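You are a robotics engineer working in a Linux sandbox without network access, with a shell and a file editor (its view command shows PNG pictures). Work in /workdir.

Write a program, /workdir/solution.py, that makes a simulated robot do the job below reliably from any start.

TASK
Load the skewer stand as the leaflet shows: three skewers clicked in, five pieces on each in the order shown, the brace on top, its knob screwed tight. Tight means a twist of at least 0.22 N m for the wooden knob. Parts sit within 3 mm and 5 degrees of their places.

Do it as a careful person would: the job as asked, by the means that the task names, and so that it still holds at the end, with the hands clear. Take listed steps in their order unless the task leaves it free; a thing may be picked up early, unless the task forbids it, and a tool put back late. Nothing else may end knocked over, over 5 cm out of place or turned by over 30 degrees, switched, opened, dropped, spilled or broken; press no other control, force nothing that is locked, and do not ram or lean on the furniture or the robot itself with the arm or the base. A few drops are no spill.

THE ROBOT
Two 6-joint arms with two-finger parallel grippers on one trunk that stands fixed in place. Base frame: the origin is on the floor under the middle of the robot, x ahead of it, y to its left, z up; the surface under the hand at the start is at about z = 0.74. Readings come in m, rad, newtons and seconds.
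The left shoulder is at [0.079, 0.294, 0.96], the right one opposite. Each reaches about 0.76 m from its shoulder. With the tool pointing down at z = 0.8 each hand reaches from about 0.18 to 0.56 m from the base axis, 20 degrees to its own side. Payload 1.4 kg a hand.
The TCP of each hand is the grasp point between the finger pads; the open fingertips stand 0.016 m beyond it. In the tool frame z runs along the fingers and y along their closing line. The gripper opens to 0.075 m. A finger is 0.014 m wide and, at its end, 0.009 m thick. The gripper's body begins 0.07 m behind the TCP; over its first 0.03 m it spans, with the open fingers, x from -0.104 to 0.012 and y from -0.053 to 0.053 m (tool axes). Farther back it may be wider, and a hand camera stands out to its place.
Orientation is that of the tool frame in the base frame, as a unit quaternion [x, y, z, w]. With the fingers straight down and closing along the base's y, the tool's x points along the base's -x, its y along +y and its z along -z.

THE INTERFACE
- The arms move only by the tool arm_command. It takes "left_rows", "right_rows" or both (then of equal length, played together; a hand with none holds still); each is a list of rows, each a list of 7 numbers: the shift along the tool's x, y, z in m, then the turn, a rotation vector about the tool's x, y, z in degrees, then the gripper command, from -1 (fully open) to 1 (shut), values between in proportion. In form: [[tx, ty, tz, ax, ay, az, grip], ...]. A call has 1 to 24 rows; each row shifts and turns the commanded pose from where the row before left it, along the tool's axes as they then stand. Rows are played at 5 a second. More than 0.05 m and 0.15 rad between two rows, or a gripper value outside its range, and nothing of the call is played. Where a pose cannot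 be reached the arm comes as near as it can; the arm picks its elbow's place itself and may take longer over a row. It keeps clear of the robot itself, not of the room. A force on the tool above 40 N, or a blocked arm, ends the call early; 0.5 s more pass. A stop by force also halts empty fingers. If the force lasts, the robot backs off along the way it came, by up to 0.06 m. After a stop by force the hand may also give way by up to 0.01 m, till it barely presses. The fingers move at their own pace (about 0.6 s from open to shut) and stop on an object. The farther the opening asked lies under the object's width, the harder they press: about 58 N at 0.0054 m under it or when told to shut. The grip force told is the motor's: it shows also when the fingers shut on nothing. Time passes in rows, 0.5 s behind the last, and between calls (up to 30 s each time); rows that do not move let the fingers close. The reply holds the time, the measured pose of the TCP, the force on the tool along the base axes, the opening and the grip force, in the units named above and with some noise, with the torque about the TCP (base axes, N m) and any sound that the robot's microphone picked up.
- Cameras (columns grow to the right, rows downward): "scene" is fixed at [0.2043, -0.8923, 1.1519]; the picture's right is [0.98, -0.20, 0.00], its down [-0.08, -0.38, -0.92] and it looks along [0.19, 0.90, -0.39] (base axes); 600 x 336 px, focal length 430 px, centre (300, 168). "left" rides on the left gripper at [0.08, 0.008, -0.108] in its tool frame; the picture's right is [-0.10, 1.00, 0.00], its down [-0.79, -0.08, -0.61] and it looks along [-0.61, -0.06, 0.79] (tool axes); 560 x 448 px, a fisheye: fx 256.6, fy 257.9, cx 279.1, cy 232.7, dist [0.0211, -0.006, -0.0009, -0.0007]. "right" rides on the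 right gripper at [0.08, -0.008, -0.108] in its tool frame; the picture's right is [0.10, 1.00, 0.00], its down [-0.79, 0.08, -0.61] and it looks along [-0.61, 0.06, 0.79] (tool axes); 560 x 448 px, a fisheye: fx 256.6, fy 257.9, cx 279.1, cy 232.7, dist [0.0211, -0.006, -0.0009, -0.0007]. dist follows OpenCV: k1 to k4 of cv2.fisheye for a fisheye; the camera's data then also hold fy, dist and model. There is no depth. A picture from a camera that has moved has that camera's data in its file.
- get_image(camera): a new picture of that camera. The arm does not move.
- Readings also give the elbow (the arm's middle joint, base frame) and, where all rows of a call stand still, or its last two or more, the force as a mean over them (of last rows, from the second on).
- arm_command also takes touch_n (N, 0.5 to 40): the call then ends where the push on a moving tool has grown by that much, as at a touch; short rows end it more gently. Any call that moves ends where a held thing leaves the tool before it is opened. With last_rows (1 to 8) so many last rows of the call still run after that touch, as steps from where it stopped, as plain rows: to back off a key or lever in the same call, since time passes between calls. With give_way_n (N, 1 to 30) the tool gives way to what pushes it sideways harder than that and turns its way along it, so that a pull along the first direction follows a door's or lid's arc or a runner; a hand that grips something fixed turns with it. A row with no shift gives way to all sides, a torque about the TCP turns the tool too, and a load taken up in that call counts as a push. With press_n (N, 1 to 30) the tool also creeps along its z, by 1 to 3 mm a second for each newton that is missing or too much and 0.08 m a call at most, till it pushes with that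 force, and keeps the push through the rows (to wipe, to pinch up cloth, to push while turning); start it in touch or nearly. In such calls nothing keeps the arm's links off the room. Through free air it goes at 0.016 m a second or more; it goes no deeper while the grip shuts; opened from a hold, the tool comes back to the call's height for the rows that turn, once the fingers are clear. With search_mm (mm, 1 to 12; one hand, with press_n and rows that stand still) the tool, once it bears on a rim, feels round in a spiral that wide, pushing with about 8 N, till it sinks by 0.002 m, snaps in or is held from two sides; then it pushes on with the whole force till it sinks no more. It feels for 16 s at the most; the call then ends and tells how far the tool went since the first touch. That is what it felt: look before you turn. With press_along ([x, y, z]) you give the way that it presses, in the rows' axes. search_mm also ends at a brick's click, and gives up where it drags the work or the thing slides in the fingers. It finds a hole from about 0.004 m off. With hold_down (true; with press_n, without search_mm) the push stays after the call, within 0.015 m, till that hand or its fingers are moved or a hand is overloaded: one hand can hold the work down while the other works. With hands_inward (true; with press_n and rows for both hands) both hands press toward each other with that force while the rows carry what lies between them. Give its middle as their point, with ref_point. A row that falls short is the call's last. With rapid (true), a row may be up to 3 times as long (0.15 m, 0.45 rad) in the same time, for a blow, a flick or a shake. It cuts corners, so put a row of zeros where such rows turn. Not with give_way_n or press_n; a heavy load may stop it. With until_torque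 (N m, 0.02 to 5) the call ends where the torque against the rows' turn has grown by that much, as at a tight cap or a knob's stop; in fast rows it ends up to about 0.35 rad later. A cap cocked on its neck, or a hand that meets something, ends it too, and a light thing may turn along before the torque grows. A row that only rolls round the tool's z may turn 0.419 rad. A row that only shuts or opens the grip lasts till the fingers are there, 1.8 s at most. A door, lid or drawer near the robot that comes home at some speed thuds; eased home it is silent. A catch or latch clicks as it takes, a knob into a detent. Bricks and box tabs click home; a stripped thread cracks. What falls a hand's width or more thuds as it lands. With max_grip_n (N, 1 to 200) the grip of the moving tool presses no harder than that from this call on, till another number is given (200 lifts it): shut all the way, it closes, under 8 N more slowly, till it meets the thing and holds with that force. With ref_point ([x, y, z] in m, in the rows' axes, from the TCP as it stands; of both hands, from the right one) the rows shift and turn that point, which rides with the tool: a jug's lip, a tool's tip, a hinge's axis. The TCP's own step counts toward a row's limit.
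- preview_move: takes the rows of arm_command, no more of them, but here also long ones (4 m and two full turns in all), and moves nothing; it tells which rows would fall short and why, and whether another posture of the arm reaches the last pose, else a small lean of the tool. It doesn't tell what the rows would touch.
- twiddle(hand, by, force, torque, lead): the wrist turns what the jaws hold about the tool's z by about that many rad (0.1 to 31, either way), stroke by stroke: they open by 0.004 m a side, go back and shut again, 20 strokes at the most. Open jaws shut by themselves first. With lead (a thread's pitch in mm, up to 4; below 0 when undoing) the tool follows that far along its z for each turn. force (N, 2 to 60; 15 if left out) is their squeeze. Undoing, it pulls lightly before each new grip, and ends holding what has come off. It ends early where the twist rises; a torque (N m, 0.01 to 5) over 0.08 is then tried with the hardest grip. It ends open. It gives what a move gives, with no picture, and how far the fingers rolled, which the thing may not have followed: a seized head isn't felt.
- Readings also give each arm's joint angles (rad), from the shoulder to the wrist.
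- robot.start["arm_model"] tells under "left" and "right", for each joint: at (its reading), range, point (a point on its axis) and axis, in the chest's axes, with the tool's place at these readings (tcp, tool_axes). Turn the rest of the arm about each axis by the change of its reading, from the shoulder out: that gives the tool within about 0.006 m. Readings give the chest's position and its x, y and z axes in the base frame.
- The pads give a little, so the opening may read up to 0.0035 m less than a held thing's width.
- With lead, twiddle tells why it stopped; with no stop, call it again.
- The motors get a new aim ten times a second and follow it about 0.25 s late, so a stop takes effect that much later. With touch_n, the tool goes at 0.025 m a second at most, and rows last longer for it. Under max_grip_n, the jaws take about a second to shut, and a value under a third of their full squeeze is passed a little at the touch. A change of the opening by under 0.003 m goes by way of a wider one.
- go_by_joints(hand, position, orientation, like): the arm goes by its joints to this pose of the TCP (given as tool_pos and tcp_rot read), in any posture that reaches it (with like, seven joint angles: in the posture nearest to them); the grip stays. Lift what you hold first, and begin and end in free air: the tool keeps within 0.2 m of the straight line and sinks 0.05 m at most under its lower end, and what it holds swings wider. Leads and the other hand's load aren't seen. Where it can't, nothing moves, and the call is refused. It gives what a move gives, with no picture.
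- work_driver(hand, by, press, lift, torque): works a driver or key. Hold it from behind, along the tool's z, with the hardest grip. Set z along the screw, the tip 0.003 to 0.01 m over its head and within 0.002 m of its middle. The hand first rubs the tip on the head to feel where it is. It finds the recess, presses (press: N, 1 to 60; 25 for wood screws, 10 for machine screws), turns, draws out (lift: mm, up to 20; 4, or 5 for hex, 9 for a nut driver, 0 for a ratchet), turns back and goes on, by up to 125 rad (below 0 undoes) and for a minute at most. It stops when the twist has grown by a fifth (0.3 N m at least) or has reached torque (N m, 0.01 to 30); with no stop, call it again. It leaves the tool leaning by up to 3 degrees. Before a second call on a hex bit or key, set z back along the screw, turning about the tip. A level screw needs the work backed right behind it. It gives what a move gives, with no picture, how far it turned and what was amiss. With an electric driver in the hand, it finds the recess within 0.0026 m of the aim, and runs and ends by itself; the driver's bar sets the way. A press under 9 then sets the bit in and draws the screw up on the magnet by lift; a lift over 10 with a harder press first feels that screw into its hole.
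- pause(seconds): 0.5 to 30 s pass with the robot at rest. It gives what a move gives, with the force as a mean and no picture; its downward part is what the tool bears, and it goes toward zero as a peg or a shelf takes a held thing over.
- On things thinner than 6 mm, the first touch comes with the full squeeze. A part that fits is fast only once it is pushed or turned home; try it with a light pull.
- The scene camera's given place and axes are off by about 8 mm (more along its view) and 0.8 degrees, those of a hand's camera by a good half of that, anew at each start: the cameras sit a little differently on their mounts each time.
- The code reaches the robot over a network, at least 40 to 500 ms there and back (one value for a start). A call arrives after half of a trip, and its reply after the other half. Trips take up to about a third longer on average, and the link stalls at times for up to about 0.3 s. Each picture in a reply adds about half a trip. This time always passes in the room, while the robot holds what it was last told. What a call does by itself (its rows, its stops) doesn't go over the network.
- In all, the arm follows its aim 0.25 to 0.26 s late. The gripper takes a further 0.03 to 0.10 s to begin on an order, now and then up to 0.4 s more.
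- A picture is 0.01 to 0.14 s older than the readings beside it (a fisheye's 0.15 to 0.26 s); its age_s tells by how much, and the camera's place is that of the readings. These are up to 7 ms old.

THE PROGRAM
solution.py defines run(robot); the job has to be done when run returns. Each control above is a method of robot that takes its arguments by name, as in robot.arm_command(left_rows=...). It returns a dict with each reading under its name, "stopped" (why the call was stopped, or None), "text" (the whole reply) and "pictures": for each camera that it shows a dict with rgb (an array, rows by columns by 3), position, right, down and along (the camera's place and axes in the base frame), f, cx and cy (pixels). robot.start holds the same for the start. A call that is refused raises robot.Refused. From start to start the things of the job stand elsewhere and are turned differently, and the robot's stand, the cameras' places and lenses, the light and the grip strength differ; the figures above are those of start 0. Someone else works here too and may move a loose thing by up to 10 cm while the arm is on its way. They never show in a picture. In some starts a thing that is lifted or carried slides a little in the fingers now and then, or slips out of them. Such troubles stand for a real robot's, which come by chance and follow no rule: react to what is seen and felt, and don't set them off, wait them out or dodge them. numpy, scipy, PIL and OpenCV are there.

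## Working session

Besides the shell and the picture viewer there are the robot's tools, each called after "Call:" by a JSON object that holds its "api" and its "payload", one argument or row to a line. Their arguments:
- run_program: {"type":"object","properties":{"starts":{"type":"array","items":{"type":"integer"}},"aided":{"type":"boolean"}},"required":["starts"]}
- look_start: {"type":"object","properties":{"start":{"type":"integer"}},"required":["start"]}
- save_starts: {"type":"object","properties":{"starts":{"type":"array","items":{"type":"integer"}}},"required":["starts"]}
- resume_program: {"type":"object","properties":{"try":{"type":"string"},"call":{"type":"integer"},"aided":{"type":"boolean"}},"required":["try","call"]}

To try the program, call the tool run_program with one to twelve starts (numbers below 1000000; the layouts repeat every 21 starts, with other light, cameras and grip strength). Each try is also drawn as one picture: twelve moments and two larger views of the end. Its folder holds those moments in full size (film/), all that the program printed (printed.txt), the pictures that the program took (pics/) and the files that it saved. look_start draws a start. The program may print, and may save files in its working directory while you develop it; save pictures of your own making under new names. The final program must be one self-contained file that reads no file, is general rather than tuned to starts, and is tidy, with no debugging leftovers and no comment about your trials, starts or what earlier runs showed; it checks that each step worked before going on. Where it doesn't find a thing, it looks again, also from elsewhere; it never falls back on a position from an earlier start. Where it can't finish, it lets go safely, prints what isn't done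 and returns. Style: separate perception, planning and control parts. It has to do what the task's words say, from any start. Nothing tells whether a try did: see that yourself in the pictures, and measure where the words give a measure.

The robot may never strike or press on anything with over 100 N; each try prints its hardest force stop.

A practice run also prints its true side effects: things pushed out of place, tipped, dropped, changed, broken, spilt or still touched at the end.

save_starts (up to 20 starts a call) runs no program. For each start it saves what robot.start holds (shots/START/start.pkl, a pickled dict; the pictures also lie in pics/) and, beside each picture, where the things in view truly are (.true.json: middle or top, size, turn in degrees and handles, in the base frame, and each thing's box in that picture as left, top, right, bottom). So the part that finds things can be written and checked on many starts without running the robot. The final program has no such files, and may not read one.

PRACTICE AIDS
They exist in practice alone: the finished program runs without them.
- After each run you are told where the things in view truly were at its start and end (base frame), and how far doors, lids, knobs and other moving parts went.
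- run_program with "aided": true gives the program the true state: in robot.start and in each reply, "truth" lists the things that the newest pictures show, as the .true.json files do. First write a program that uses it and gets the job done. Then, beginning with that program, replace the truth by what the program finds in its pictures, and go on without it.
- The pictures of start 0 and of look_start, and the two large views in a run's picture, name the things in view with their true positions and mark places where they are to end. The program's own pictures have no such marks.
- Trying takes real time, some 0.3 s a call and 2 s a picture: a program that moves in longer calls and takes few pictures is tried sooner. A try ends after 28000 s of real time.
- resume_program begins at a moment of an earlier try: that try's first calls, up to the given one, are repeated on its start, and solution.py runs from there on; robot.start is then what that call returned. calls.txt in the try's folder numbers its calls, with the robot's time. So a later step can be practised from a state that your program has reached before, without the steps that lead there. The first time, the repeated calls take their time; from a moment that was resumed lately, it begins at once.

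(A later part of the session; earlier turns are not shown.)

```bash
cd /workdir/dev; sed -n 1,300p m4_things.py
```

```text
# ======================================================================================
# Perception: the things on the table
# ======================================================================================

TABLE = 0.74
BOARD = 10 * MM

SOCKETS = 64 * MM * heading(np.array([180, 60, -60]) * DEG)
SOCKET_TOP = 26.5 * MM
COLLAR_TOP = 30.5 * MM
SKEWER_LENGTH = 147 * MM
SHOULDER_TOP = 155.5 * MM
BRACE_TOP = 169.5 * MM
STUD_TOP = 182 * MM
TRAY = 5 * MM
RIM_PARTS = [Part("dark", lathe((107.8, 18.4), (99, 0), corners=120), 17.4 * MM)]
SOCKET_PARTS = [Part("brass", lathe((10.8, 5), (10.8, 26.4)) + at, 12 * MM) for at in SOCKETS]
POST_PARTS = [Part(None, lathe((4.9, 20), (4.9, 154.5)), 30 * MM), Part(None, lathe((10.1, 154.5), (10.1, 155.4))),
              Part(None, lathe((3.65, 155.4), (3.65, 181.9)))]
SHAFT = lathe((2.95, 0), (2.95, 136.6), (0.4, 146.8), corners=16)
PEG = Pose([-0.045, 0, 0.026])
BOARD_SIZES = {"white": (319.6, 209.7), "wood": (269.5, 189.7)}


def on_table(xy, yaw=0.0, height=0.0):
    return Pose([xy[0], xy[1], TABLE + height], about(2, yaw))


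def board_parts(name):
    return [Part(name, slab(*BOARD_SIZES[name], 12, (0, 0), (0, 10)), 9 * MM)]


def spins(period):
    """Turns about a thing's axis that leave it looking the same; a period of 0 stands for a round thing."""
    return Pose(np.zeros(3), about(2, np.arange(0, 2 * np.pi - 0.01, period or 15 * DEG)))


class Kind:
    """A sort of loose thing, in its own frame with z along its axis.

    parts give its outline and holes what shows besides from close by, pucks (x, y, z, radius, half height)
    enclose it, width is what the jaws span, tips the heights at which the fingertips may end, symmetry the turn
    after which it looks the same (0 if round), and skin the middling hue and chroma by which it is known.
    It can be gripped alike in each of the attitudes in sides, at the cost in skews.
    """

    def __init__(self, name, parts, pucks, width, tips, symmetry=0, skin=None, holes=()):
        self.name, self.parts, self.holes, self.symmetry, self.skin = name, parts, list(holes), symmetry * DEG, skin
        self.pucks, self.width, self.tips = np.array(pucks, float) * MM, width * MM, np.array(tips) * MM
        self.body = np.vstack([part.body for part in parts])
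        self.height = np.ptp(self.body[:, 2])
        self.foot = (self.pucks[:, 2] - self.pucks[:, 4]).min() * UP
        self.opening = self.width + 14 * MM
        self.twins = self.sides = spins(self.symmetry)
        self.skews = 0.0

    def matches(self, view, blob):
        hue, chroma = (np.median(plane[blob[:, 1], blob[:, 0]]) for plane in (view.hue, view.chroma))
        return self.skin[0] < hue < self.skin[1] and self.skin[2] < chroma < self.skin[3]

    def close_up(self, view, pose):
        """The parts that show from close by."""
        return self.parts + self.holes

    def like(self, pose, other):
        """Of the poses in which the thing looks the same as in pose, the one turned most like other."""
        twins = pose @ self.twins
        twin = twins[np.sum(twins.R * other.R, (1, 2)).argmax()]
        return twin if self.symmetry else Pose(twin.p, turn_onto(other.axis, twin.axis) @ other.R)


class Piece(Kind):
    """A piece of food: round or square with rounded edges, a hole along its axis, and alike at both ends."""

    def __init__(self, name, width, height, corner, edge, skin):
        rounding = [(edge, -height / 2), (0.3 * edge, 0.3 * edge - height / 2), (0, edge - height / 2)]
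        body = slab(width, width, corner, *rounding, *[(inset, -z) for inset, z in rounding])
        super().__init__(name, [Part(name, body)], [(0, 0, 0, norm(body[:, :2]).max() / MM, height / 2)], width,
                         [z - height / 2 for z in (12, 8, 3.5) if height - z > 11], 90 * (corner < width / 2), skin)
        self.twins, self.sides = (Pose(np.zeros(3), np.vstack([R, about(0, np.pi) @ R])) for R in (self.twins.R, spins(0).R))
        spans = np.ptp(self.sides.inverse().points(body)[..., 1], axis=-1)
        self.skews = 3 * ramp(spans - self.width, 0.5 * MM, 6.5 * MM)
        self.opening = max(self.opening, spans.max() + 10 * MM)

    def close_up(self, view, pose):
        facing = unit(view.pose.p - pose.p) @ pose.axis
        hole = Part(None, lathe((4.5, np.sign(facing) * self.height / 2 / MM)))
        return self.parts + [hole] * int(abs(facing) > 0.3)


PIECES = [Piece("onion", 34.7, 18, 17.35, 1.3, (-48, -15, 0.18, 1.0)),
          Piece("pork", 30.5, 27, 7.8, 2.0, (8, 28, 0.18, 0.38)),
          Piece("pickle", 29.0, 19, 14.5, 1.4, (85, 112, 0.4, 1.3)),
          Piece("sausage", 30.8, 23, 15.4, 1.2, (10, 30, 0.38, 0.9)),
          Piece("pineapple", 30.7, 20, 6.4, 2.2, (72, 85, 0.5, 1.3))]
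SKEWER = Kind("skewer", [Part("steel", lathe((10.3, -0.6))), Part(None, SHAFT, 8 * MM)],
              [(0, 0, -2, 9.5, 2), (0, 0, -12, 5, 5)] + [(0, 0, z, 3, 10) for z in range(17, 138, 20)], 5.8, (90, 100))
BRACE_ARM = slab(44, 12.7, 0.1, (0, 5.1)) + [0.035, 0, 0]
BRACE = Kind("brace", [Part("steel", lathe((15.1, 14.2)))]
             + [Part("steel", BRACE_ARM @ about(2, bearing(at)).T) for at in SOCKETS]
             + [Part("steel", lathe((10.25, 5.9)) + at) for at in SOCKETS],
             [(0, 0, 7, 15, 7)] + [(*at[:2] * f / MM, 3, 9.8, 3) for at in SOCKETS for f in (0.4, 0.7, 1)],
             29, (6.5,), 120,
             holes=[Part(None, lathe((4.7, 14.21)))] + [Part(None, lathe((4.3, 5.91)) + at) for at in SOCKETS])
KNOB = Kind("knob", [Part("knob", lathe((10.4, -12.3), (17.6, -6.4), (17.6, 4.3), (16.2, 6.4))),
                     Part(None, lathe((10.4, -27), (10.4, -12.3)))],
            [(0, 0, -1, 17.6, 7.4), (0, 0, -17.5, 10.4, 9.5)], 35, (-6,), 0, (32, 44, 0.36, 0.7))
WANTED = {SKEWER: 3, **{kind: 3 for kind in PIECES}, BRACE: 1, KNOB: 1}


class Thing:
    def __init__(self, kind, pose):
        self.kind, self.pose = kind, pose


class Load(Thing):
    """A thing in the jaws: its pose in the tool frame, that pose as it was taken, and whether it has bumped since."""

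    def __init__(self, kind, pose, bumped=False):
        super().__init__(kind, pose)
        self.taken, self.bumped = pose, bumped


def guess_stand(view):
    """A rough pose of the stand, from brass sockets on a dark tray."""
    spots = []
    for blob in view.blobs("brass"):
        spot = view.on_level(blob.mean(0), TABLE + 0.018)
        around = spot + 0.03 * heading(np.arange(12) * np.pi / 6)
        if 0.2 < spot[0] < 0.7 and abs(spot[1]) < 0.45 and view.at("dark", around).mean() > 0.6:
            spots.append(spot)
    disc = lathe((35, 18), (90, 18), corners=18)
    best, least = None, 0.75
    for a, b in itertools.permutations(spots, 2):
        if abs(norm(b - a) - norm(SOCKETS[1] - SOCKETS[0])) < 0.025:
            yaw = bearing(b - a) - bearing(SOCKETS[1] - SOCKETS[0])
            middle = (a + b) / 2 - about(2, yaw) @ (SOCKETS[0] + SOCKETS[1]) / 2
            pose = on_table(middle, wrap(yaw, 120 * DEG))
            points = pose.points(disc)
            score = view.at("dark", points)[view.sees(points)].sum() / max(view.sees(points).sum(), 20)
            if score > least:
                best, least = pose, score
    return best


def fit_from_afar(view, parts, pose, doubt, reaches):
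    """A fixed thing in a picture whose own pose is uncertain by doubt (shift, turn)."""
    relative = view.pose.inverse() @ pose
    return Fit([view], parts, lambda x: view.pose.nudged(-x) @ relative, np.repeat(doubt, 3), reaches)


def plan_view(views, material, height, step):
    """A map of the table: grid points at a height, and how much they look like the material."""
    flat = np.mgrid[0.14:0.86:step, -0.70:0.52:step].transpose(1, 2, 0)
    grid = np.dstack([flat, np.full(flat.shape[:2], TABLE + height)])
    total, weights = 0.0, 1e-9
    for view in views:
        uv, sight = view.project(grid), grid - view.pose.p
        weight = (sample(view.free, uv) > 0.99) * (sight[..., 2] / norm(sight) ** 2) ** 4
        total, weights = total + sample(view.colour(material), uv) * weight, weights + weight
    return grid, (total / weights).astype(np.float32)


def best_match(grid, plan, pattern, radius, yaws):
    """Where a pattern (a function of x and y: 1 on the material, -1 off it) suits a map best, and how well."""
    step = grid[1, 0, 0] - grid[0, 0, 0]
    count = int(radius / step)
    offsets = np.mgrid[-count:count + 1, -count:count + 1].transpose(1, 2, 0) * step
    best = (-np.inf, None)
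    for yaw in yaws:
        wanted = pattern(*np.moveaxis(offsets @ about(2, yaw)[:2, :2], 2, 0))
        kernel = (wanted > 0) / np.sum(wanted > 0) - (wanted < 0) / np.sum(wanted < 0)
        score = cv2.filter2D(plan, -1, kernel.astype(np.float32), borderType=cv2.BORDER_CONSTANT)
        at = np.unravel_index(score.argmax(), score.shape)
        if score[at] > best[0]:
            best = (score[at], Pose(grid[at], about(2, yaw)))
    return best


def find_board(views, name):
    half = np.array(BOARD_SIZES[name]) * MM / 2

    def pattern(x, y):
        outside = np.maximum(abs(x) - half[0], abs(y) - half[1])
        return -np.sign(outside) * (abs(outside) < 0.03)

    score, pose = best_match(*plan_view(views, name, BOARD, 0.004), pattern, norm(half + 0.03),
                             np.arange(-90, 90, 3) * DEG)
    fit = fit_pose(views, board_parts(name), pose.shifted(-BOARD * UP), (0.01, 1e-5, 1e-5, 3 * DEG), (8, 4))
    return fit.pose if score > 0.4 else None


def find_leaflet(views, stand):
    """The middle of the leaflet's foot, the edge of the paper beyond the stand."""
    grid, plan = plan_view(views, "white", 0.0, 0.004)
    ahead = grid - stand.p
    plan *= (abs(ahead[..., 0] - 0.24) < 0.14) & (abs(ahead[..., 1]) < 0.4)
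    return best_match(grid, plan, lambda x, y: np.sign(x) * (abs(x) < 0.016) * (abs(y) < 0.21), 0.22,
                      np.arange(-30, 31, 2) * DEG)[1]


def find_brace(views):
    def pattern(x, y):
        along, across = (np.stack([x, y], -1) @ axes[:, :2].T / 0.064 for axes in (SOCKETS, np.cross(UP, SOCKETS)))
        outside = np.hypot(along - np.clip(along, 0, 0.066), across).min(-1) - 0.006
        return (outside < 0) * 1.0 - ((outside > 0.006) & (outside < 0.02))

    guesses = [best_match(*plan_view(views, "steel", height, 0.003), pattern, 0.095, np.arange(0, 120, 5) * DEG)[1]
               for height in (0.011, 0.031)]
    fit = max((fit_pose(views, BRACE.parts, guess.shifted(-0.005 * UP), (0.005, 0.006, 6 * DEG, 5 * DEG), (7, 4, 3, 2))
               for guess in guesses), key=lambda fit: fit.support)
    return [Thing(BRACE, fit.pose)] if fit.agreement > 0.45 else []


def find_skewers(views, board):
    """The skewers that stand in the holder on the wooden board."""
    fits = [fit_pose(views, SKEWER.parts[:1], board @ Pose([0.1025, y, 0.0345]), (0.003, 1e-5, 1e-5, 1e-5), (4, 2))
            for y in (0.055, 0.0, -0.055)]
    return [Thing(SKEWER, fit.pose) for fit in fits if fit.agreement > 0.35]


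def spot(view, kinds):
    """(kind, middle) for each patch that has the colour and about the size of a thing on the table."""
    spots = []
    for kind in kinds:
        for blob in view.blobs(kind.name, 30):
            at = view.on_level(blob.mean(0), TABLE + (0.022 if kind is KNOB else BOARD / 2 + kind.height / 2))
            if kind.matches(view, blob) and 0.16 < at[0] < 0.86 and abs(at[1]) < 0.7:
                rim = silhouette(view, Pose(at), kind.parts[0].body)[1]
                size = len(blob) / cv2.contourArea(rim.astype(np.float32))
                if (0.25 if kind is KNOB else 0.5) < size < 1.5 and sample(view.free, rim).mean() > 0.85:
                    spots.append((kind, at))
    return spots


def gather(views, kinds, stand):
    """(kind, middle, views that show it) for each thing spotted, the best attested first."""
    groups = []
    for view in views:
        for kind, at in spot(view, kinds):
            if norm(stand.points(SOCKETS)[:, :2] - at[:2]).min() < 0.022:
                continue
            sight = at - view.pose.p
            entry = (at, (sight[2] / norm(sight) ** 2) ** 4, view)
            group = next((g for k, g in groups if k is kind and norm(g[0][0] - at) < 0.024), None)
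            if group is None:
                groups.append((kind, [entry]))
            else:
                group.append(entry)
                group.sort(key=lambda e: -e[1])
    groups.sort(key=lambda item: -sum(e[1] ** 0.25 for e in item[1]))
    return [(kind, np.average([e[0] for e in group], 0, [e[1] for e in group]), [e[2] for e in group])
            for kind, group in groups]


def hole_evidence(views, kind, pose):
    """How clearly a dark hole shows where a piece at pose would have one, from 0 to 1."""
    evidence, weights = 0.0, 0.1
    for view in views:
        facing = unit(view.pose.p - pose.p) @ pose.axis
        z = np.sign(facing) * kind.height / 2 / MM
        hole, flesh = (view.at("shade", pose.points(lathe((r, z), corners=10))).mean() for r in (1.5, 8))
        weight = max(abs(facing) - 0.25, 0)
        evidence, weights = evidence + weight * np.clip((hole - flesh) / 0.4, 0, 1), weights + weight
    return evidence / weights


def fit_resting(views, kind, at, R, level, tilt_spread, reaches=(5, 3, 2)):
    """Fits a thing whose lowest point rests at level, starting from the attitude R."""
    def place(x):
        turned = turn(x[3:]) @ R
        return Pose([at[0] + x[0], at[1] + x[1], level + x[2] - (kind.body @ turned[2]).min()], turned)

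    spread = [0.008, 0.008, 1.2 * MM, tilt_spread, tilt_spread, 25 * DEG]
    return Fit(views, kind.parts, place, spread, reaches)


def resting_pose(views, kind, at, levels):
    """How a piece or the knob lies near at: flat, leaning or on its side. Returns its score and the fit."""
    def tried(attitudes, levels, tilt_spread, penalty):
        fits = [fit_resting(views, kind, start(level), R, level, tilt_spread) for R in attitudes for level in levels]
        return [(fit.agreement - penalty + (0.3 * hole_evidence(views, kind, fit.pose) if kind in PIECES else 0.2), fit)
                for fit in fits]

    def start(level):
        return at if len(views) > 1 else views[0].on_level(views[0].project(at), level + kind.height / 2)

    yaws = [about(2, yaw * DEG) for yaw in ((0, 30, 60) if kind.symmetry else (0,))]
    flat = yaws + [about(0, np.pi)] * (kind is KNOB)
    best = max(tried(flat, levels, 0.3 * DEG, 0.0), key=lambda item: item[0])
    if best[0] < 1.08:
        ways = [about(2, azimuth * DEG) for azimuth in range(0, 360, 45)]
        leaning_ = [way @ about(1, 25 * DEG) @ way.T @ best[1].pose.R for way in ways[::2]]
        lying = [way @ about(1, 70 * DEG) for way in ways] if kind is KNOB else [way @ about(1, np.pi / 2) for way in ways[:4]]
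        best = max([best] + tried(leaning_, levels[:1], 15 * DEG, 0.07) + tried(lying, levels, 3 * DEG, 0.07),
                   key=lambda item: item[0])
    return best


class Landmark:
```

```bash
cd /workdir/dev; sed -n 300,580p m4_things.py
```

```text
class Landmark:
    """A fixed outline for the bundle adjustment; spread is (level shift, height, tilt, turn)."""

    def __init__(self, parts, pose, spread=(0.03, 1e-5, 1e-5, 10 * DEG)):
        self.parts, self.pose, self.spread = parts, pose, np.array(spread)[[0, 0, 1, 2, 2, 3]]


def adjust(views, landmarks, reach, matches=None):
    """Bundle adjustment: the arms' joint errors, the views' poses and the landmarks' poses together."""
    if matches is None:
        matches = [(i, j, trace(view, mark.pose, mark.parts, reach))
                   for i, view in enumerate(views) for j, mark in enumerate(landmarks)]
    rows = [(np.full(found.sum(), i), np.full(found.sum(), j), points[found],
             unit(np.cross(*(views[i].rays(edge[found] + k * normal[found, ::-1] * [1, -1]) for k in (0, 1))))
             @ views[i].pose.R * views[i].focal[0])
            for i, j, (points, edge, normal, found) in matches if found.sum() > max(8, 0.5 * len(found))]
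    seen_in, part_of, points, planes = (np.concatenate(column) for column in zip(*rows))
    arms = list(dict.fromkeys(view.kin for view in views))
    q, mounts = np.array([view.q for view in views]), stack([view.mount for view in views])
    places, freedom = stack([mark.pose for mark in landmarks]), np.array([mark.spread for mark in landmarks])
    slack = np.repeat([0.8 * MM, 0.15 * DEG], 3)
    sizes = np.cumsum([len(arms) * len(Kinematics.ERROR_SPREAD), 6 * len(views)])

    def unpack(x):
        errors, strays, moves = np.split(x, sizes)
        errors = errors.reshape(len(arms), -1) * Kinematics.ERROR_SPREAD
        tools = Pose(np.zeros((len(q), 3)), np.zeros((len(q), 3, 3)))
        for kin, error in zip(arms, errors):
            own = np.array([view.kin is kin for view in views])
            tool = kin.true_pose(q[own], error)
            tools.p[own], tools.R[own] = tool.p, tool.R
        return errors, (tools @ mounts).nudged(strays.reshape(-1, 6) * slack), places.nudged(moves.reshape(-1, 6) * freedom)

    def misses(x):
        _, cameras, poses = unpack(x)
        relative = (cameras[:, None].inverse() @ poses[None])[seen_in, part_of]
        return np.sum(unit(relative.point(points)) * planes, 1)

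    start = np.r_[np.concatenate([kin.error / Kinematics.ERROR_SPREAD for kin in arms]),
                  np.zeros(6 * len(views) + 6 * len(landmarks))]
    errors, cameras, poses = unpack(descend(misses, start, reach, len(points))[0])
    for kin, error in zip(arms, errors):
        kin.error = error
    for i, view in enumerate(views):
        view.pose = cameras[i]
    for j, mark in enumerate(landmarks):
        mark.pose = poses[j]


def calibrate(views):
    """Finds the arms' joint errors from the survey; returns the poses of the stand and the boards."""
    parts, guesses, matches = RIM_PARTS + SOCKET_PARTS, [], []
    for i, view in enumerate(views):
        guess = guess_stand(view)
        fit = guess and fit_from_afar(view, parts, guess, (0.02, 4 * DEG), (12, 8, 4, 2))
        if fit and fit.agreement > 0.55:
            guesses.append(guess)
            matches.append((i, 0, trace(view, fit.pose, parts, 2)))
    if len({views[i].kin for i, *_ in matches}) < 2:
        return None
    stand = Landmark(parts, on_table(np.median([guess.p for guess in guesses], 0), bearing(guesses[0].R[:, 0])))
    for reach in (60, 4):
        adjust(views, [stand], reach, matches)
    boards = {name: find_board(views, name) for name in BOARD_SIZES}
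    boards = {name: Landmark(board_parts(name), pose) for name, pose in boards.items() if pose}
    landmarks = [stand, *boards.values()]
    adjust(views, landmarks, 6)
    for kind, at, shown in gather(views, PIECES, stand.pose)[:15]:
        fit = max((fit_pose(shown, kind.parts, Pose(at, about(2, yaw * DEG)), (0.006, 0.005, 1e-4, 25 * DEG), (5, 3))
                   for yaw in ((0, 30, 60) if kind.symmetry else (0,))), key=lambda fit: fit.support)
        if len(shown) > 2 and fit.agreement > 0.6:
            landmarks.append(Landmark(kind.parts, fit.pose, (0.02, 3 * MM, 1e-4, 5 * DEG)))
    for reach in (3, 2):
        adjust(views, landmarks, reach)
    return stand.pose, {name: board.pose for name, board in boards.items()}


def colour_share(views, kind, pose):
    """How much of a thing's middle shows its colour in most views; not a number where it is out of sight."""
    points = pose.points(0.6 * kind.parts[0].body)
    shares = [view.at(kind.name, points[view.sees(points)]).mean() for view in views if view.sees(points).mean() > 0.7]
    return np.median(shares) if shares else np.nan


def refit(view, kind, pose, spread, frame=None):
    """A thing from close by; spread is how far it may have shifted (mm) and turned (degrees) in frame."""
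    spread = np.array(spread) * np.repeat([MM, DEG], 3)
    return track(view, kind.close_up(view, pose), pose, frame or Pose(pose.p), spread)


def fit_in_hand(view, load):
    """How a thing sits in the jaws: mostly as it was taken, but it may have slid down or pivoted."""
    tool, pose = view.tool, view.tool @ load.taken
    across = unit(np.cross(tool.R[:, 1], pose.axis))
    grip = Pose(tool.point(ANCHOR), np.transpose([across, np.cross(pose.axis, across), pose.axis]))

    def best(starts, spread):
        fits = [refit(view, load.kind, grip @ Pose(-drop * MM * UP, about(1, pivot * DEG)) @ grip.inverse() @ pose,
                      spread, grip) for pivot, drop in starts]
        return max(fits, key=lambda fit: fit.agreement + 0.02 * (fit is fits[0]))

    if load.kind is SKEWER:
        fit = best([(0, 0)], (1.2, 1, 1.5, 2, 3, 1) if load.bumped else (1.2, 1, 5, 2, 0.7, 1))
    else:
        fit = best([(0, 0), (-9, 0), (9, 0)], (1.8, 1.5, 3, 3, 4, 6))
    if fit.agreement < 0.55:
        slid = best([(0, 8), (0, 16), (-15, 0), (15, 0), (-28, 0), (28, 0)], (3, 1.5, 5, 3, 8, 10))
        fit = slid if slid.agreement > fit.agreement + 0.08 else fit
    return fit


class Scene:
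    """What is known of the table: the fixed things, the loose ones, and what the stand carries so far."""

    def __init__(self, views, stand, boards):
        self.stand, self.boards = stand, boards
        self.leaflet = find_leaflet(views, stand)
        self.loose, self.fitted = [], []
        self.take_stock(views)

    def of_kind(self, kind):
        return [thing for thing in self.loose if thing.kind is kind]

    def lacking(self, kind):
        """How many things of a kind are yet to go on the stand."""
        return WANTED[kind] - sum(thing.kind is kind for thing in self.fitted)

    @property
    def next_kind(self):
        return next((kind for kind in WANTED if self.lacking(kind)), None)

    def seats(self, kind):
        """Where on the stand, in its frame, the things of a kind that are lacking belong."""
        if kind in (BRACE, KNOB):
            return [(SHOULDER_TOP if kind is BRACE else BRACE_TOP) * UP - kind.foot]
        return [at + self.stack_top(socket) * UP - kind.foot * (kind in PIECES) for socket, at in enumerate(SOCKETS)
                if all(thing.kind is not kind for thing in self.on_socket(socket))]

    def on_socket(self, socket):
        """The skewer and the pieces on a socket, from the bottom up."""
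        return [thing for thing in self.fitted if norm(thing.pose.p[:2] - SOCKETS[socket, :2]) < 0.01]

    def stack_top(self, socket):
        return COLLAR_TOP + sum(thing.kind.height for thing in self.on_socket(socket)[1:])

    def brace_on_peg(self):
        return any(norm(thing.pose.p - (self.boards["wood"] @ PEG).p) < 0.015 for thing in self.of_kind(BRACE))

    def over_edge(self, at):
        """How far a point lies outside the nearest board, seen from above."""
        return min((abs(pose.inverse().point(at)[:2]) - np.array(BOARD_SIZES[name]) * MM / 2).max()
                   for name, pose in self.boards.items())

    def levels(self, at):
        """The heights of the surfaces on which a thing near at may rest, the lowest first."""
        if norm((at - self.stand.p)[:2]) < 0.1:
            return [TABLE + TRAY]
        return [TABLE] * int(self.over_edge(at) > -0.012) + [TABLE + BOARD] * int(self.over_edge(at) < 0.008)

    def settled(self, pose):
        """The pose with a slight tilt taken out: what doesn't lean clearly, or has no edge to lean on, lies flat."""
        upright, limit = np.sign(pose.axis[2]) * UP, (9 if abs(self.over_edge(pose.p)) < 0.022 else 16) * DEG
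        flat = Pose(pose.p, turn_onto(pose.axis, upright) @ pose.R)
        return flat if angle_between(pose.axis, upright) < limit else pose

    def stand_parts(self):
        """The outline of the stand as it now is."""
        parts = RIM_PARTS + POST_PARTS
        for socket, at in enumerate(SOCKETS):
            count, collar = len(self.on_socket(socket)), at + COLLAR_TOP * UP
            shaft = Part(None, SHAFT + collar, self.stack_top(socket) + 6 * MM)
            bare = Part("steel", SKEWER.parts[0].body + collar)
            parts = parts + ([SOCKET_PARTS[socket]], [shaft, bare], [shaft])[min(count, 2)]
        if not self.lacking(BRACE):
            parts = [part for part in parts if part is not POST_PARTS[2]] + [Part(None, lathe((3.65, 170), (3.65, 181.9)))]
            parts += [Part(part.material, part.body + SHOULDER_TOP * UP) for part in BRACE.parts]
        return parts

    def stand_in(self, view):
        """The stand's pose as one view has it, or None if it isn't where it was."""
        stacks = [(self.stand @ thing.pose).points(1.1 * thing.kind.body) for thing in self.fitted if thing.kind in PIECES]
        fit = fit_pose([view.without(stacks)], self.stand_parts(), self.stand,
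                       (4 * MM, 3 * MM, 0.25 * DEG, 0.25 * DEG), (8, 4, 2, 2))
        print('    stand', fit.x[:3] / MM, fit.x[3:] / DEG, 'agree %.2f' % fit.agreement)  #DEV
        return fit.pose if fit.agreement > 0.35 else None

    def past_the_stand(self, view):
        """The view without the stand's post, its sockets and what it carries."""
        bodies = [part.body for part in POST_PARTS + SOCKET_PARTS]
        bodies += [thing.pose.points(1.15 * part.body) for thing in self.fitted for part in thing.kind.parts]
        return view.without([self.stand.points(body) for body in bodies])

    def follow_stand(self, views):
        """Finds the stand again, wherever it has been moved to."""
        def pattern(x, y):
            return np.sign(0.105 - np.hypot(x, y)) * (np.hypot(x, y) < 0.125)

        middle = best_match(*plan_view(views, "dark", 0.012, 0.004), pattern, 0.13, [0.0])[1].p
        guesses = [on_table(middle, bearing(self.stand.R[:, 0]) + yaw * DEG) for yaw in range(-48, 61, 12)]
        fits = [fit_pose(views, self.stand_parts(), guess, (0.008, 1e-5, 1e-5, 5 * DEG), (8, 4, 2))
                for guess in [self.stand, *guesses]]
        best = max(fits, key=lambda fit: fit.support * (1 + 0.1 * (fit is fits[0])))
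        print('    follow stand', (best.pose.p - self.stand.p) / MM, [round(fit.agreement, 2) for fit in fits])  #DEV
        if best.agreement > 0.3:
            self.stand = best.pose

    def take_stock(self, views):
        """Finds all the loose things anew, and any piece that has fallen onto its skewer."""
        kind = self.next_kind
        if kind in PIECES:
            self.fitted += [Thing(kind, Pose(at)) for at in self.seats(kind)
                            if colour_share(views, kind, self.stand @ Pose(at)) > 0.5]
        views, known = [self.past_the_stand(view) for view in views], self.loose
        self.loose = find_brace(views) if self.lacking(BRACE) else []
        if self.lacking(SKEWER):
            self.loose += find_skewers(views, self.boards["wood"])
        for kinds in (PIECES, [KNOB]):
            self.look_for(views, kinds)
        for thing in known:
            if len(self.of_kind(thing.kind)) < self.lacking(thing.kind) and self._vacant(thing.kind, thing.pose.p):
                self.loose.append(thing)

    def look_for(self, views, kinds):
        """Adds the pieces or the knob that the views show where none is known."""
        for kind, at, shown in gather(views, [kind for kind in kinds if self.lacking(kind)], self.stand):
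            paper = self.leaflet.inverse().point(at)
            if (paper[0] < 0.005 or abs(paper[1]) > 0.22) and self._vacant(kind, at):
                score, fit = resting_pose(shown[:5], kind, at, self.levels(at))
                surplus = len(self.of_kind(kind)) >= self.lacking(kind)
                if score > (0.9 if surplus else 0.7) and self._vacant(kind, fit.pose.p):
                    self.loose.append(Thing(kind, self.settled(fit.pose)))
                    print('    new', kind.name, fit.pose.p / MM, 'tilt %.0f score %.2f' % (angle_between(fit.pose.axis, UP) / DEG, score))  #DEV

    def _vacant(self, kind, at):
        return all(norm((thing.pose.p - at)[:2]) > (0.032 if kind is KNOB else 0.022)
                   for thing in self.loose if thing.kind.skin or thing.kind is kind)

    def update(self, view):
        """Drops the things that a view shows to be gone, and adds those that it shows anew."""
        view = self.past_the_stand(view)
        near = sorted((thing for thing in self.loose if thing.kind.skin), key=lambda thing: norm(thing.pose.p - view.pose.p))
        unhidden = view
        for thing in near:
            if colour_share([unhidden], thing.kind, thing.pose) < 0.1 and norm(thing.pose.p - view.pose.p) < 0.33:
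                print('    gone', thing.kind.name, thing.pose.p / MM)  #DEV
                self.loose.remove(thing)
            else:
                unhidden = unhidden.without([thing.pose.points(thing.kind.body)])
        self.look_for([view], PIECES + [KNOB])

    def examine(self, view, thing):
        """Refits a loose thing from close by, and drops it if it isn't there."""
        kind, view = thing.kind, self.past_the_stand(view)
        spread = (5, 5, 2, 1, 1, 1) if kind is SKEWER else (5, 5, 2, 4, 4, 5)
        fit = refit(view, kind, thing.pose, spread)
        if kind.skin:
            afresh = resting_pose([view], kind, fit.pose.p, self.levels(fit.pose.p))[1]
            afresh = refit(view, kind, kind.like(afresh.pose, thing.pose), spread)
            print('    afresh', (afresh.pose.p - thing.pose.p) / MM, 'tilt %.0f agree %.2f against %.2f' % (angle_between(afresh.pose.axis, UP) / DEG, afresh.agreement, fit.agreement))  #DEV
            fit = afresh if afresh.agreement > fit.agreement + 0.06 else fit
        print('    examine', (fit.pose.p - thing.pose.p) / MM, 'tilt %.0f agree %.2f' % (angle_between(fit.pose.axis, UP) / DEG, fit.agreement))  #DEV
        thing.pose = fit.pose if kind is BRACE else self.settled(fit.pose)
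        if fit.agreement < 0.3:
            self.loose.remove(thing)

    def shows(self, view, thing):
        """Whether a view bears out that a thing is in its place on the stand."""
        pose = (self.stand_in(view) or self.stand) @ thing.pose
        if thing.kind.skin:
            share = colour_share([view], thing.kind, pose)
            print('    shows', share)  #DEV
            return not share < 0.2
        fit = refit(view, thing.kind, pose, (1, 1, 2, 2, 2, 2))
        print('    shows', fit.x[:3] / MM, fit.x[3:] / DEG, 'agree %.2f' % fit.agreement)  #DEV
        return fit.agreement > 0.25
```

```bash
cd /workdir/dev; cat m5_plan.py
```

```text
# ======================================================================================
# Planning
# ======================================================================================

HOVER = 50 * MM
LIFT = 30 * MM
OVERHEAD = 22 * MM
LEAD_IN = 5 * MM
LEAST = 1.5 * MM
TILTS = np.array([-40, -30, -20, -10, 0, 10, 18, 25, 32, 38, 44, 50, 57, 64]) * DEG

# The tilts (degrees) at which things may be let go on the table so that they come to rest at the first of them.
UPRIGHT = {**{kind: (0, 12, 24) for kind in PIECES}, BRACE: (0,), KNOB: (0, 8, 15)}
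LYING = {KNOB: (70, 85, 100), SKEWER: (87, 65, 45)}


def hand_spheres(gap):
    """Spheres (x, y, z, radius) in the tool frame that enclose the fingers, the gripper and its camera."""
    rows = [(11.5, 4.5, -2.5, 2.5, 2), (4, 4.5, -10, 2.5, 3), (-5, 5, -18, 2, 3), (-16, 7, -28, 0, 3),
            (-30, 9, -46, -2, 4), (-46, 12, -66, -5, 4), (-60, 13, -88, -5, 5)]
    fingers = [(x, side * (gap / 2 / MM + r), z, r)
               for z, r, *span in rows for x in np.linspace(*span) for side in (-1, 1)]
    body = [(x, y, -82, 12) for x in np.linspace(-92, 0, 6) for y in np.linspace(-41, 41, 6)]
    back = [(x, y, -105, 20) for x in (-80, -44, -8) for y in (-30, 0, 30)] + [(-44, 0, -140, 40)]
    camera = [(87, 0, -117, 26), (55, 0, -118, 18), (25, 0, -115, 18)]
    return np.array(fingers + body + back + camera) * MM


def carried_spheres(kind, held):
    return np.c_[held.points(kind.pucks[:, :3]), np.hypot(*kind.pucks[:, 3:].T)]


def upright_pucks(kind, pose):
    """Upright cylinders (x, y, z, radius, half height) that enclose a thing at pose."""
    radius, half = kind.pucks[:, 3:].T
    rise, lean = abs(pose.axis[2]), norm(pose.axis[:2])
    return np.c_[pose.points(kind.pucks[:, :3]), np.hypot(radius, half * lean), half * rise + radius * lean]


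class Obstacles:
    """What the arm has to keep clear of: the table and the boards below, and everything that stands on them."""

    def __init__(self, scene, without=()):
        stand = np.array([(0, 0, 91, 5, 91), (0, 0, 152, 10, 3)] + [(*at[:2] / MM, 13, 10.5, 13) for at in SOCKETS]) * MM
        pucks = [np.c_[scene.stand.points(stand[:, :3]), stand[:, 3:]]]
        pucks += [upright_pucks(thing.kind, thing.pose) for thing in scene.loose if thing not in without]
        pucks += [upright_pucks(thing.kind, scene.stand @ thing.pose) for thing in scene.fitted]
        self.pucks, self.tray = np.vstack(pucks), scene.stand.p
        self.boards = [(pose, np.r_[np.array(BOARD_SIZES[name]) * MM / 2, BOARD]) for name, pose in scene.boards.items()]
        slope = about(1, -55 * DEG)
        self.boxes = [(Pose([0, 0, 0.4]), (0.165, 0.42, 0.4)), (Pose([0, 0, 1.0]), (0.11, 0.2, 0.4)),
                      (scene.leaflet @ Pose(slope @ [0.15, 0, -0.05], slope), (0.15, 0.215, 0.05)),
                      (scene.boards["wood"] @ Pose([0.1025, 0, 0.02]), (0.017, 0.082, 0.011))]
        if not scene.brace_on_peg():
            self.boxes.append((scene.boards["wood"] @ PEG, (0.012, 0.012, 0.02)))

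    @staticmethod
    def _from_boxes(boxes, points):
        outside = np.array([abs((points - pose.p) @ pose.R) - half for pose, half in boxes])
        return (norm(np.maximum(outside, 0)) + np.minimum(outside.max(-1), 0)).min(0)

    def gaps(self, centres, radii):
        """For each set of spheres, its least distance from the floor and from everything else."""
        x, y, z = np.moveaxis(centres, -1, 0).astype(np.float32)
        radius, height = np.hypot(x - self.tray[0], y - self.tray[1]), z - TABLE
        floor = np.minimum(height - TRAY * (radius < 0.104), self._from_boxes(self.boards, centres))
        rim = np.hypot(radius - 0.104, np.maximum(height - 0.0145, 0)) - 0.004
        rest = np.minimum(rim, self._from_boxes(self.boxes, centres))
        low, high = centres.reshape(-1, 3).min(0) - 0.09, centres.reshape(-1, 3).max(0) + 0.09
        extent = self.pucks[:, [3, 3, 4]]
        near = np.all((self.pucks[:, :3] + extent > low) & (self.pucks[:, :3] - extent < high), 1)
        for px, py, pz, radius, half in self.pucks[near].astype(np.float32):
            out, over = np.sqrt((x - px) ** 2 + (y - py) ** 2) - radius, abs(z - pz) - half
            rest = np.minimum(rest, np.where((out > 0) & (over > 0), np.sqrt(out ** 2 + over ** 2), np.maximum(out, over)))
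        return (floor - radii).min(-1), (rest - radii).min(-1)

    def arm_gaps(self, kin, q, spheres):
        centres = np.concatenate([kin.true_pose(q).points(spheres[:, :3]), kin.forearm(q)], -2)
        return self.gaps(centres, np.r_[spheres[:, 3], [0.042] * 4])


def via_postures(kin, ends):
    """Postures that a route may pass through: the ends, lifted and drawn in, and a scatter between them."""
    tools = kin.true_pose(ends)
    inward = unit((kin.base - tools.p) * [1, 1, 0])
    shifts = np.array([rise * UP + back * inward for rise in (0.02, 0.05, 0.1, 0.16, 0.23) for back in (0, 0.05, 0.12)])
    lifted, room = kin.readings_for(tools[None].shifted(shifts))
    chance = np.random.default_rng(0)
    blend = np.clip(chance.uniform(-0.3, 1.3, (250, 1)), 0, 1)
    scatter = chance.normal([0, -0.2, -0.1, 0, 0, 0], [0.2, 0.25, 0.3, 0.3, 0.1, 0.1], (250, 6))
    scatter += ends[0] + blend * (ends[1] - ends[0])
    usable = (kin.inverse(kin.forward(scatter))[1] > 0.1) & (kin.forward(scatter).axis[:, 2] < -0.2)
    return np.vstack([ends, lifted[room > 0.05], scatter[usable]])


def route(kin, start, goal, obstacles, spheres, margin):
    """Postures by which the arm gets from start to goal, or None.

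    Away from the ends it keeps the margin, and twice that over the floor, where something unseen may lie.
    """
    ends = np.array([start, goal])
    tight, places = np.array(obstacles.arm_gaps(kin, ends, spheres)) - 2 * MM, kin.true_pose(ends).p
    margins = np.array([[2 * margin], [margin]])

    def free(q):
        away = norm(kin.true_pose(q).p[:, None] - places)
        least = np.minimum((tight[:, None] + 9 * margin * away).min(-1), margins)
        return np.all(obstacles.arm_gaps(kin, q, spheres) > least, 0)

    nodes = via_postures(kin, ends)
    nodes = nodes[free(nodes) | (np.arange(len(nodes)) < 2)]
    points = kin.true_pose(nodes).p
    lengths = 0.05 + norm(points[:, None] - points) + 0.1 * abs(nodes[:, None] - nodes).max(-1)
    checked = set()
    for _ in range(250):
        before = dijkstra(lengths, indices=1, return_predecessors=True)[1]
        way = [0]
        while way[-1] > 1 or len(way) == 1:
            way.append(before[way[-1]])
        if way[-1] < 0:
            break
        for a, b in zip(way, way[1:]):
            if (a, b) not in checked and not free(np.linspace(nodes[a], nodes[b], int(lengths[a, b] / 0.015))).all():
                lengths[a, b] = lengths[b, a] = np.inf
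                break
            checked.add((a, b))
        else:
            return nodes[way[1:]]
    return None


def strain(kin, obstacles, stops, spheres, least=LEAST):
    """What it costs to pass through tool poses (the last array dimension); infinite where it can't be done."""
    q, room = kin.readings_for(stops)
    room = room.min(-1)
    cost = np.full(room.shape, np.inf)
    within = (room > 0.04 + 10 * least) & (stops.axis[..., 0, 2] < -0.2)
    if within.any():
        floor, rest = (gap.min(-1) for gap in obstacles.arm_gaps(kin, q[within], spheres))
        cost[within] = np.where(np.minimum(floor, rest) > least, 0, np.inf) + (
            ramp(room[within], 0.4, 0.05) ** 2 + 0.3 * ramp(floor, 0.008, 0) + 3 * ramp(rest, 0.012, 0) ** 2
            + 0.05 * np.sum((q[within][:, 0, 4:] - Kinematics.SQUARE[4:]) ** 2, -1))
    return cost


def holds(kind):
    """Tool poses in a thing's own frame that grip it, and a cost for each."""
    sectors = np.arange(0, 120, 15) * DEG if kind is BRACE else [0.0]
    tilt, tip, azimuth = (a.ravel() for a in np.meshgrid(TILTS, kind.tips, sectors))
    R = leaning(azimuth, tilt)
    height = tip + 6 * MM * np.cos(tilt) + 7 * MM * abs(np.sin(tilt))
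    hold = Pose(height[:, None] * UP - R @ ANCHOR, R)
    cost = (tilt / (50 * DEG)) ** 2 + 2 * ramp(abs(tilt), 50 * DEG, 64 * DEG) + 20 * (tip - kind.tips.min())
    if kind is KNOB:
        from_below = Pose(-3 * MM * UP, about(0, np.pi)) @ hold
        return Pose(np.vstack([hold.p, from_below.p]), np.vstack([hold.R, from_below.R])), np.tile(cost, 2)
    return hold, cost


def squared(kind, held, gap):
    """A thing's pose in the tool frame once the jaws have centred it and, as far as their gap tells, laid it square."""
    gripped = held.inverse().point(ANCHOR) * UP
    R = turn_onto(held.axis, held.axis * [1, 0, 1]) @ held.R
    if kind in PIECES and kind.symmetry:
        turns = np.arange(-45, 46, 3) * DEG
        spans = np.ptp((R @ about(2, turns))[:, 1] @ kind.body.T, axis=1)
        R = R @ about(2, turns[(abs(spans - MM - gap) + 0.003 * abs(turns)).argmin()])
    return Pose(held.point(gripped) * [1, 0, 1] - R @ gripped, R)


def backed_off(tool, distance):
    return tool.shifted(-distance * tool.axis)


def grasping(kin, obstacles, kind, grasps, least=LEAST):
    """What it costs to come in along the fingers, to grip and to lift."""
    stops = backed_off(grasps[..., None], np.array([0, 0.4, 1, 0])[:, None] * HOVER)
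    return strain(kin, obstacles, stops.shifted(np.outer([0, 0, 0, LIFT], UP)), hand_spheres(kind.opening), least)


def picking(kin, obstacles, thing, hold):
    """For each hold, the best tool pose that takes the thing so, and its cost."""
    grasps = (thing.pose @ thing.kind.sides)[None] @ hold[:, None]
    costs = grasping(kin, obstacles, thing.kind, grasps) + thing.kind.skews
    return grasps[np.arange(len(costs)), costs.argmin(1)], costs.min(1)


# Where a thing is to go. ways holds its poses, by alternative and by stop on the way down, and costs what
# it costs to let go there. On the stand, seat is its last pose in the stand's frame and mouth the height
# at which its foot meets its mate; on the table both are None.
Goal = collections.namedtuple("Goal", "ways costs seat mouth")


def placing(kin, obstacles, kind, hold, goal, least=LEAST):
    """For each hold, the thing's first and last pose on its best way to the goal, and the cost."""
    stops = goal.ways[None] @ hold[:, None, None]
    costs = strain(kin, obstacles, stops[..., None], hand_spheres(kind.opening), least)
    costs = np.maximum.accumulate(costs, -1) + goal.costs
    way, stop = np.unravel_index(costs.reshape(len(costs), -1).argmin(1), costs.shape[1:])
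    return goal.ways[way, 0], goal.ways[way, stop], costs.min((1, 2))


def stand_goal(scene, kind, at, mouth, rises, turns=0.0):
    """The goal with its seat at a point of the stand; the thing may be let go at the given rises above it."""
    entry = mouth - at[2] - kind.foot[2]
    stops = Pose(np.outer([entry + OVERHEAD, entry - LEAD_IN, *rises], UP), about(2, np.asarray(turns)))
    ways = (scene.stand @ Pose(at) @ spins(kind.symmetry * (kind is BRACE)))[:, None] @ stops[None]
    return Goal(ways, np.r_[np.inf, np.inf, 15 * np.array(rises)], Pose(at), mouth)


def open_goals(scene, kind):
    """The places on the stand at which a thing of the kind is still wanted."""
    goals, tip = [], COLLAR_TOP + SKEWER_LENGTH
    for at in scene.seats(kind):
        if kind in PIECES:
            threaded = tip - at[2] - kind.height / 2 - 8 * MM
            goals.append(stand_goal(scene, kind, at, tip, np.linspace(threaded, max(threaded - 0.06, 4 * MM), 5)))
        elif kind is KNOB:
            goal = stand_goal(scene, kind, at, STUD_TOP, [7.5 * MM] * 3, np.array([0, 0, -30, -60, -90]) * DEG)
            goals.append(goal._replace(costs=np.r_[[np.inf] * 4, 0]))
        else:
            goals.append(stand_goal(scene, kind, at, STUD_TOP if kind is BRACE else SOCKET_TOP, [0]))
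    return goals


def lowest(kind, R):
    """The height of a thing's lowest point over its origin, in the attitudes R."""
    return (R[..., 2, :] @ np.vstack([kind.body, kind.foot]).T).min(-1)


def table_goals(scene, kind, without=(), lying=False):
    """Free places where a thing can be set down, the roomiest first."""
    tilts = np.array((LYING if lying else UPRIGHT)[kind]) * DEG
    attitudes = (spins(0).R[:, None] @ about(1, np.union1d(tilts, -tilts))).reshape(-1, 3, 3)
    costs = 3 * abs(angle_between(attitudes[..., 2], UP) - tilts[0])[:, None] + [np.inf, 0]
    middle = (kind.body[:, 2].max() + kind.body[:, 2].min()) / 2 * UP
    origins = -(attitudes @ middle) * [1, 1, 0] - np.outer(lowest(kind, attitudes), UP)
    obstacles, reach, spots = Obstacles(scene, without), norm(kind.body - middle).max(), []
    for x, y in itertools.product(np.arange(0.22 + reach, 0.54, 0.035), np.arange(-0.53 + reach, 0.4, 0.035)):
        at = np.array([x, y, TABLE])
        at[2], distance = scene.levels(at)[-1], norm((at - scene.stand.p)[:2])
        room = obstacles.gaps(np.array([[at + 0.015 * UP]]), reach)[1][0]
        if room > 0.012 and abs(scene.over_edge(at)) > min(reach, 0.03) + 0.005 and distance > 0.11:
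            spots.append((min(room, 0.06) - 0.2 * distance, at))
    places = []
    for _, at in sorted(spots, key=lambda spot: -spot[0]):
        places += [at] * all(norm(at - other) > 0.06 for other in places)
    return [Goal(Pose(at + origins, attitudes)[:, None].shifted(np.outer([LIFT, 0], UP)), costs, None, None)
            for at in places[:20]]


def rested(kind, pose):
    """How a thing comes to rest that is let go on the table at pose."""
    tilt = LYING[kind][0] * DEG if kind in LYING and angle_between(pose.axis, UP) > 35 * DEG else 0.0
    R = turn_onto(pose.axis, np.cos(tilt) * UP + np.sin(tilt) * unit(pose.axis * [1, 1, 0])) @ pose.R
    return Pose(pose.p + (lowest(kind, pose.R) - lowest(kind, R)) * UP, R)


# One hand takes thing with the tool at grasp, that is by hold, and lets go of it at the pose end of goal.
Transfer = collections.namedtuple("Transfer", "cost side thing grasp hold goal end")


def transfers(kins, scene, things, goals, without=()):
    """For each pair of a thing and the index of a goal, the cheapest transfer, where there is any."""
    kind, found = things[0].kind, {}
    hold, awkward = holds(kind)
    for side, kin in kins.items():
        picks = [picking(kin, Obstacles(scene, [thing, *without]), thing, hold) for thing in things]
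        usable = np.flatnonzero(np.any([np.isfinite(cost) for _, cost in picks], 0))
        for index, goal in enumerate(goals if len(usable) else ()):
            gone = things if len(things) == 1 else []
            _, ends, place = placing(kin, Obstacles(scene, [*gone, *without]), kind, hold[usable], goal)
            for thing, (grasps, pick) in zip(things, picks):
                total = (awkward + pick)[usable] + place
                best = total.argmin()
                if total[best] < found.get((thing, index), [np.inf])[0]:
                    found[thing, index] = Transfer(total[best], side, thing, grasps[usable[best]], hold[usable[best]],
                                                   goal, ends[best])
    return found


def cheapest(options):
    return min(filter(None, options), key=lambda option: option.cost, default=None)


def direct_transfer(kins, scene, things, goals):
    """The first step of the cheapest way to bring things to goals, each with one hand and one grip, or None."""
    found = transfers(kins, scene, things, goals)
    slots = [*range(len(goals)), *[None] * (len(things) - len(goals))]
    plans = [[found[pair] for pair in zip(things, order) if pair in found] for order in set(itertools.permutations(slots))]
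    return cheapest(min(plans, key=lambda plan: sum(step.cost - 20 for step in plan)))


def detour(kins, scene, thing, goals):
    """The cheapest transfer to a place on the table from which the thing can go on to one of the goals, or None.

    A knob on its head is turned over in two goes, so it only has to get as far as lying on its side.
    """
    kind, best = thing.kind, None
    upturned = kind is KNOB and thing.pose.axis[2] < -0.5
    firsts = transfers(kins, scene, [thing], table_goals(scene, kind, [thing], upturned)).values()
    goals = table_goals(scene, kind, [thing])[:5] if upturned else goals
    for first in sorted(firsts, key=lambda first: first.cost):
        if best and best.cost < first.cost + 1:
            break
        onward = cheapest(transfers(kins, scene, [Thing(kind, rested(kind, first.end))], goals, [thing]).values())
        if onward and (best is None or first.cost + onward.cost < best.cost):
            best = first._replace(cost=first.cost + onward.cost)
    return best


def clearing(kins, scene, thing):
    """A transfer that takes away the nearest piece or the knob that hinders the taking of a thing, or None."""
    near = sorted((other for other in scene.loose if other is not thing and other.kind.skin),
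                  key=lambda other: norm(other.pose.p - thing.pose.p))[:4]

    def ways(gone):
        return sum(np.isfinite(picking(kin, Obstacles(scene, [thing, *gone]), thing, holds(thing.kind)[0])[1]).sum()
                   for kin in kins.values())

    for other in sorted(near, key=lambda other: -ways([other])):
        if ways(near) > ways([]):
            away = cheapest(transfers(kins, scene, [other], table_goals(scene, other.kind)[:8]).values())
            if away:
                return away
    return None


def next_transfer(kins, scene, kind):
    """What to move next so that a thing of the kind gets to the stand, or None."""
    things, goals = scene.of_kind(kind), open_goals(scene, kind)
    best = direct_transfer(kins, scene, things, goals) if things else None
    if best and kind is KNOB and best.thing.pose.axis[2] < 0.9:
        best = best._replace(cost=best.cost + 10)
    if kind is not SKEWER and (best is None or best.cost > 5):
        detours = [detour(kins, scene, thing, goals) for thing in ([best.thing] if best else things)]
        best = cheapest([best and best._replace(cost=best.cost - 1), *detours])
    return best or cheapest(clearing(kins, scene, thing) for thing in things)


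def best_stroke(kins, scene, knob):
    """The hand, its first pose and the angle of the longest clockwise stroke round the knob, or None."""
    azimuths, best = np.arange(270, -271, -10) * DEG, (0.0, None)
    obstacles, spheres = Obstacles(scene), hand_spheres(KNOB.opening)
    for (side, kin), tilt in itertools.product(kins.items(), np.arange(0, 31, 5) * DEG):
        R = leaning(azimuths, tilt)
        tools = Pose(knob - 7 * MM * UP - R @ ANCHOR, R)
        usable = np.isfinite(strain(kin, obstacles, tools[:, None].shifted(np.outer([0, -0.008, 0.02], UP)), spheres))
        edges = np.flatnonzero(np.diff(np.r_[0, usable, 0])).reshape(-1, 2)
        for first, after in edges:
            spare = max(0, after - first - 20) // 2
            angle = azimuths[first + spare] - azimuths[after - 1 - spare]
            if angle - 2 * tilt > best[0]:
                best = (angle - 2 * tilt, (side, tools[first + spare], angle))
    return best[1]
```

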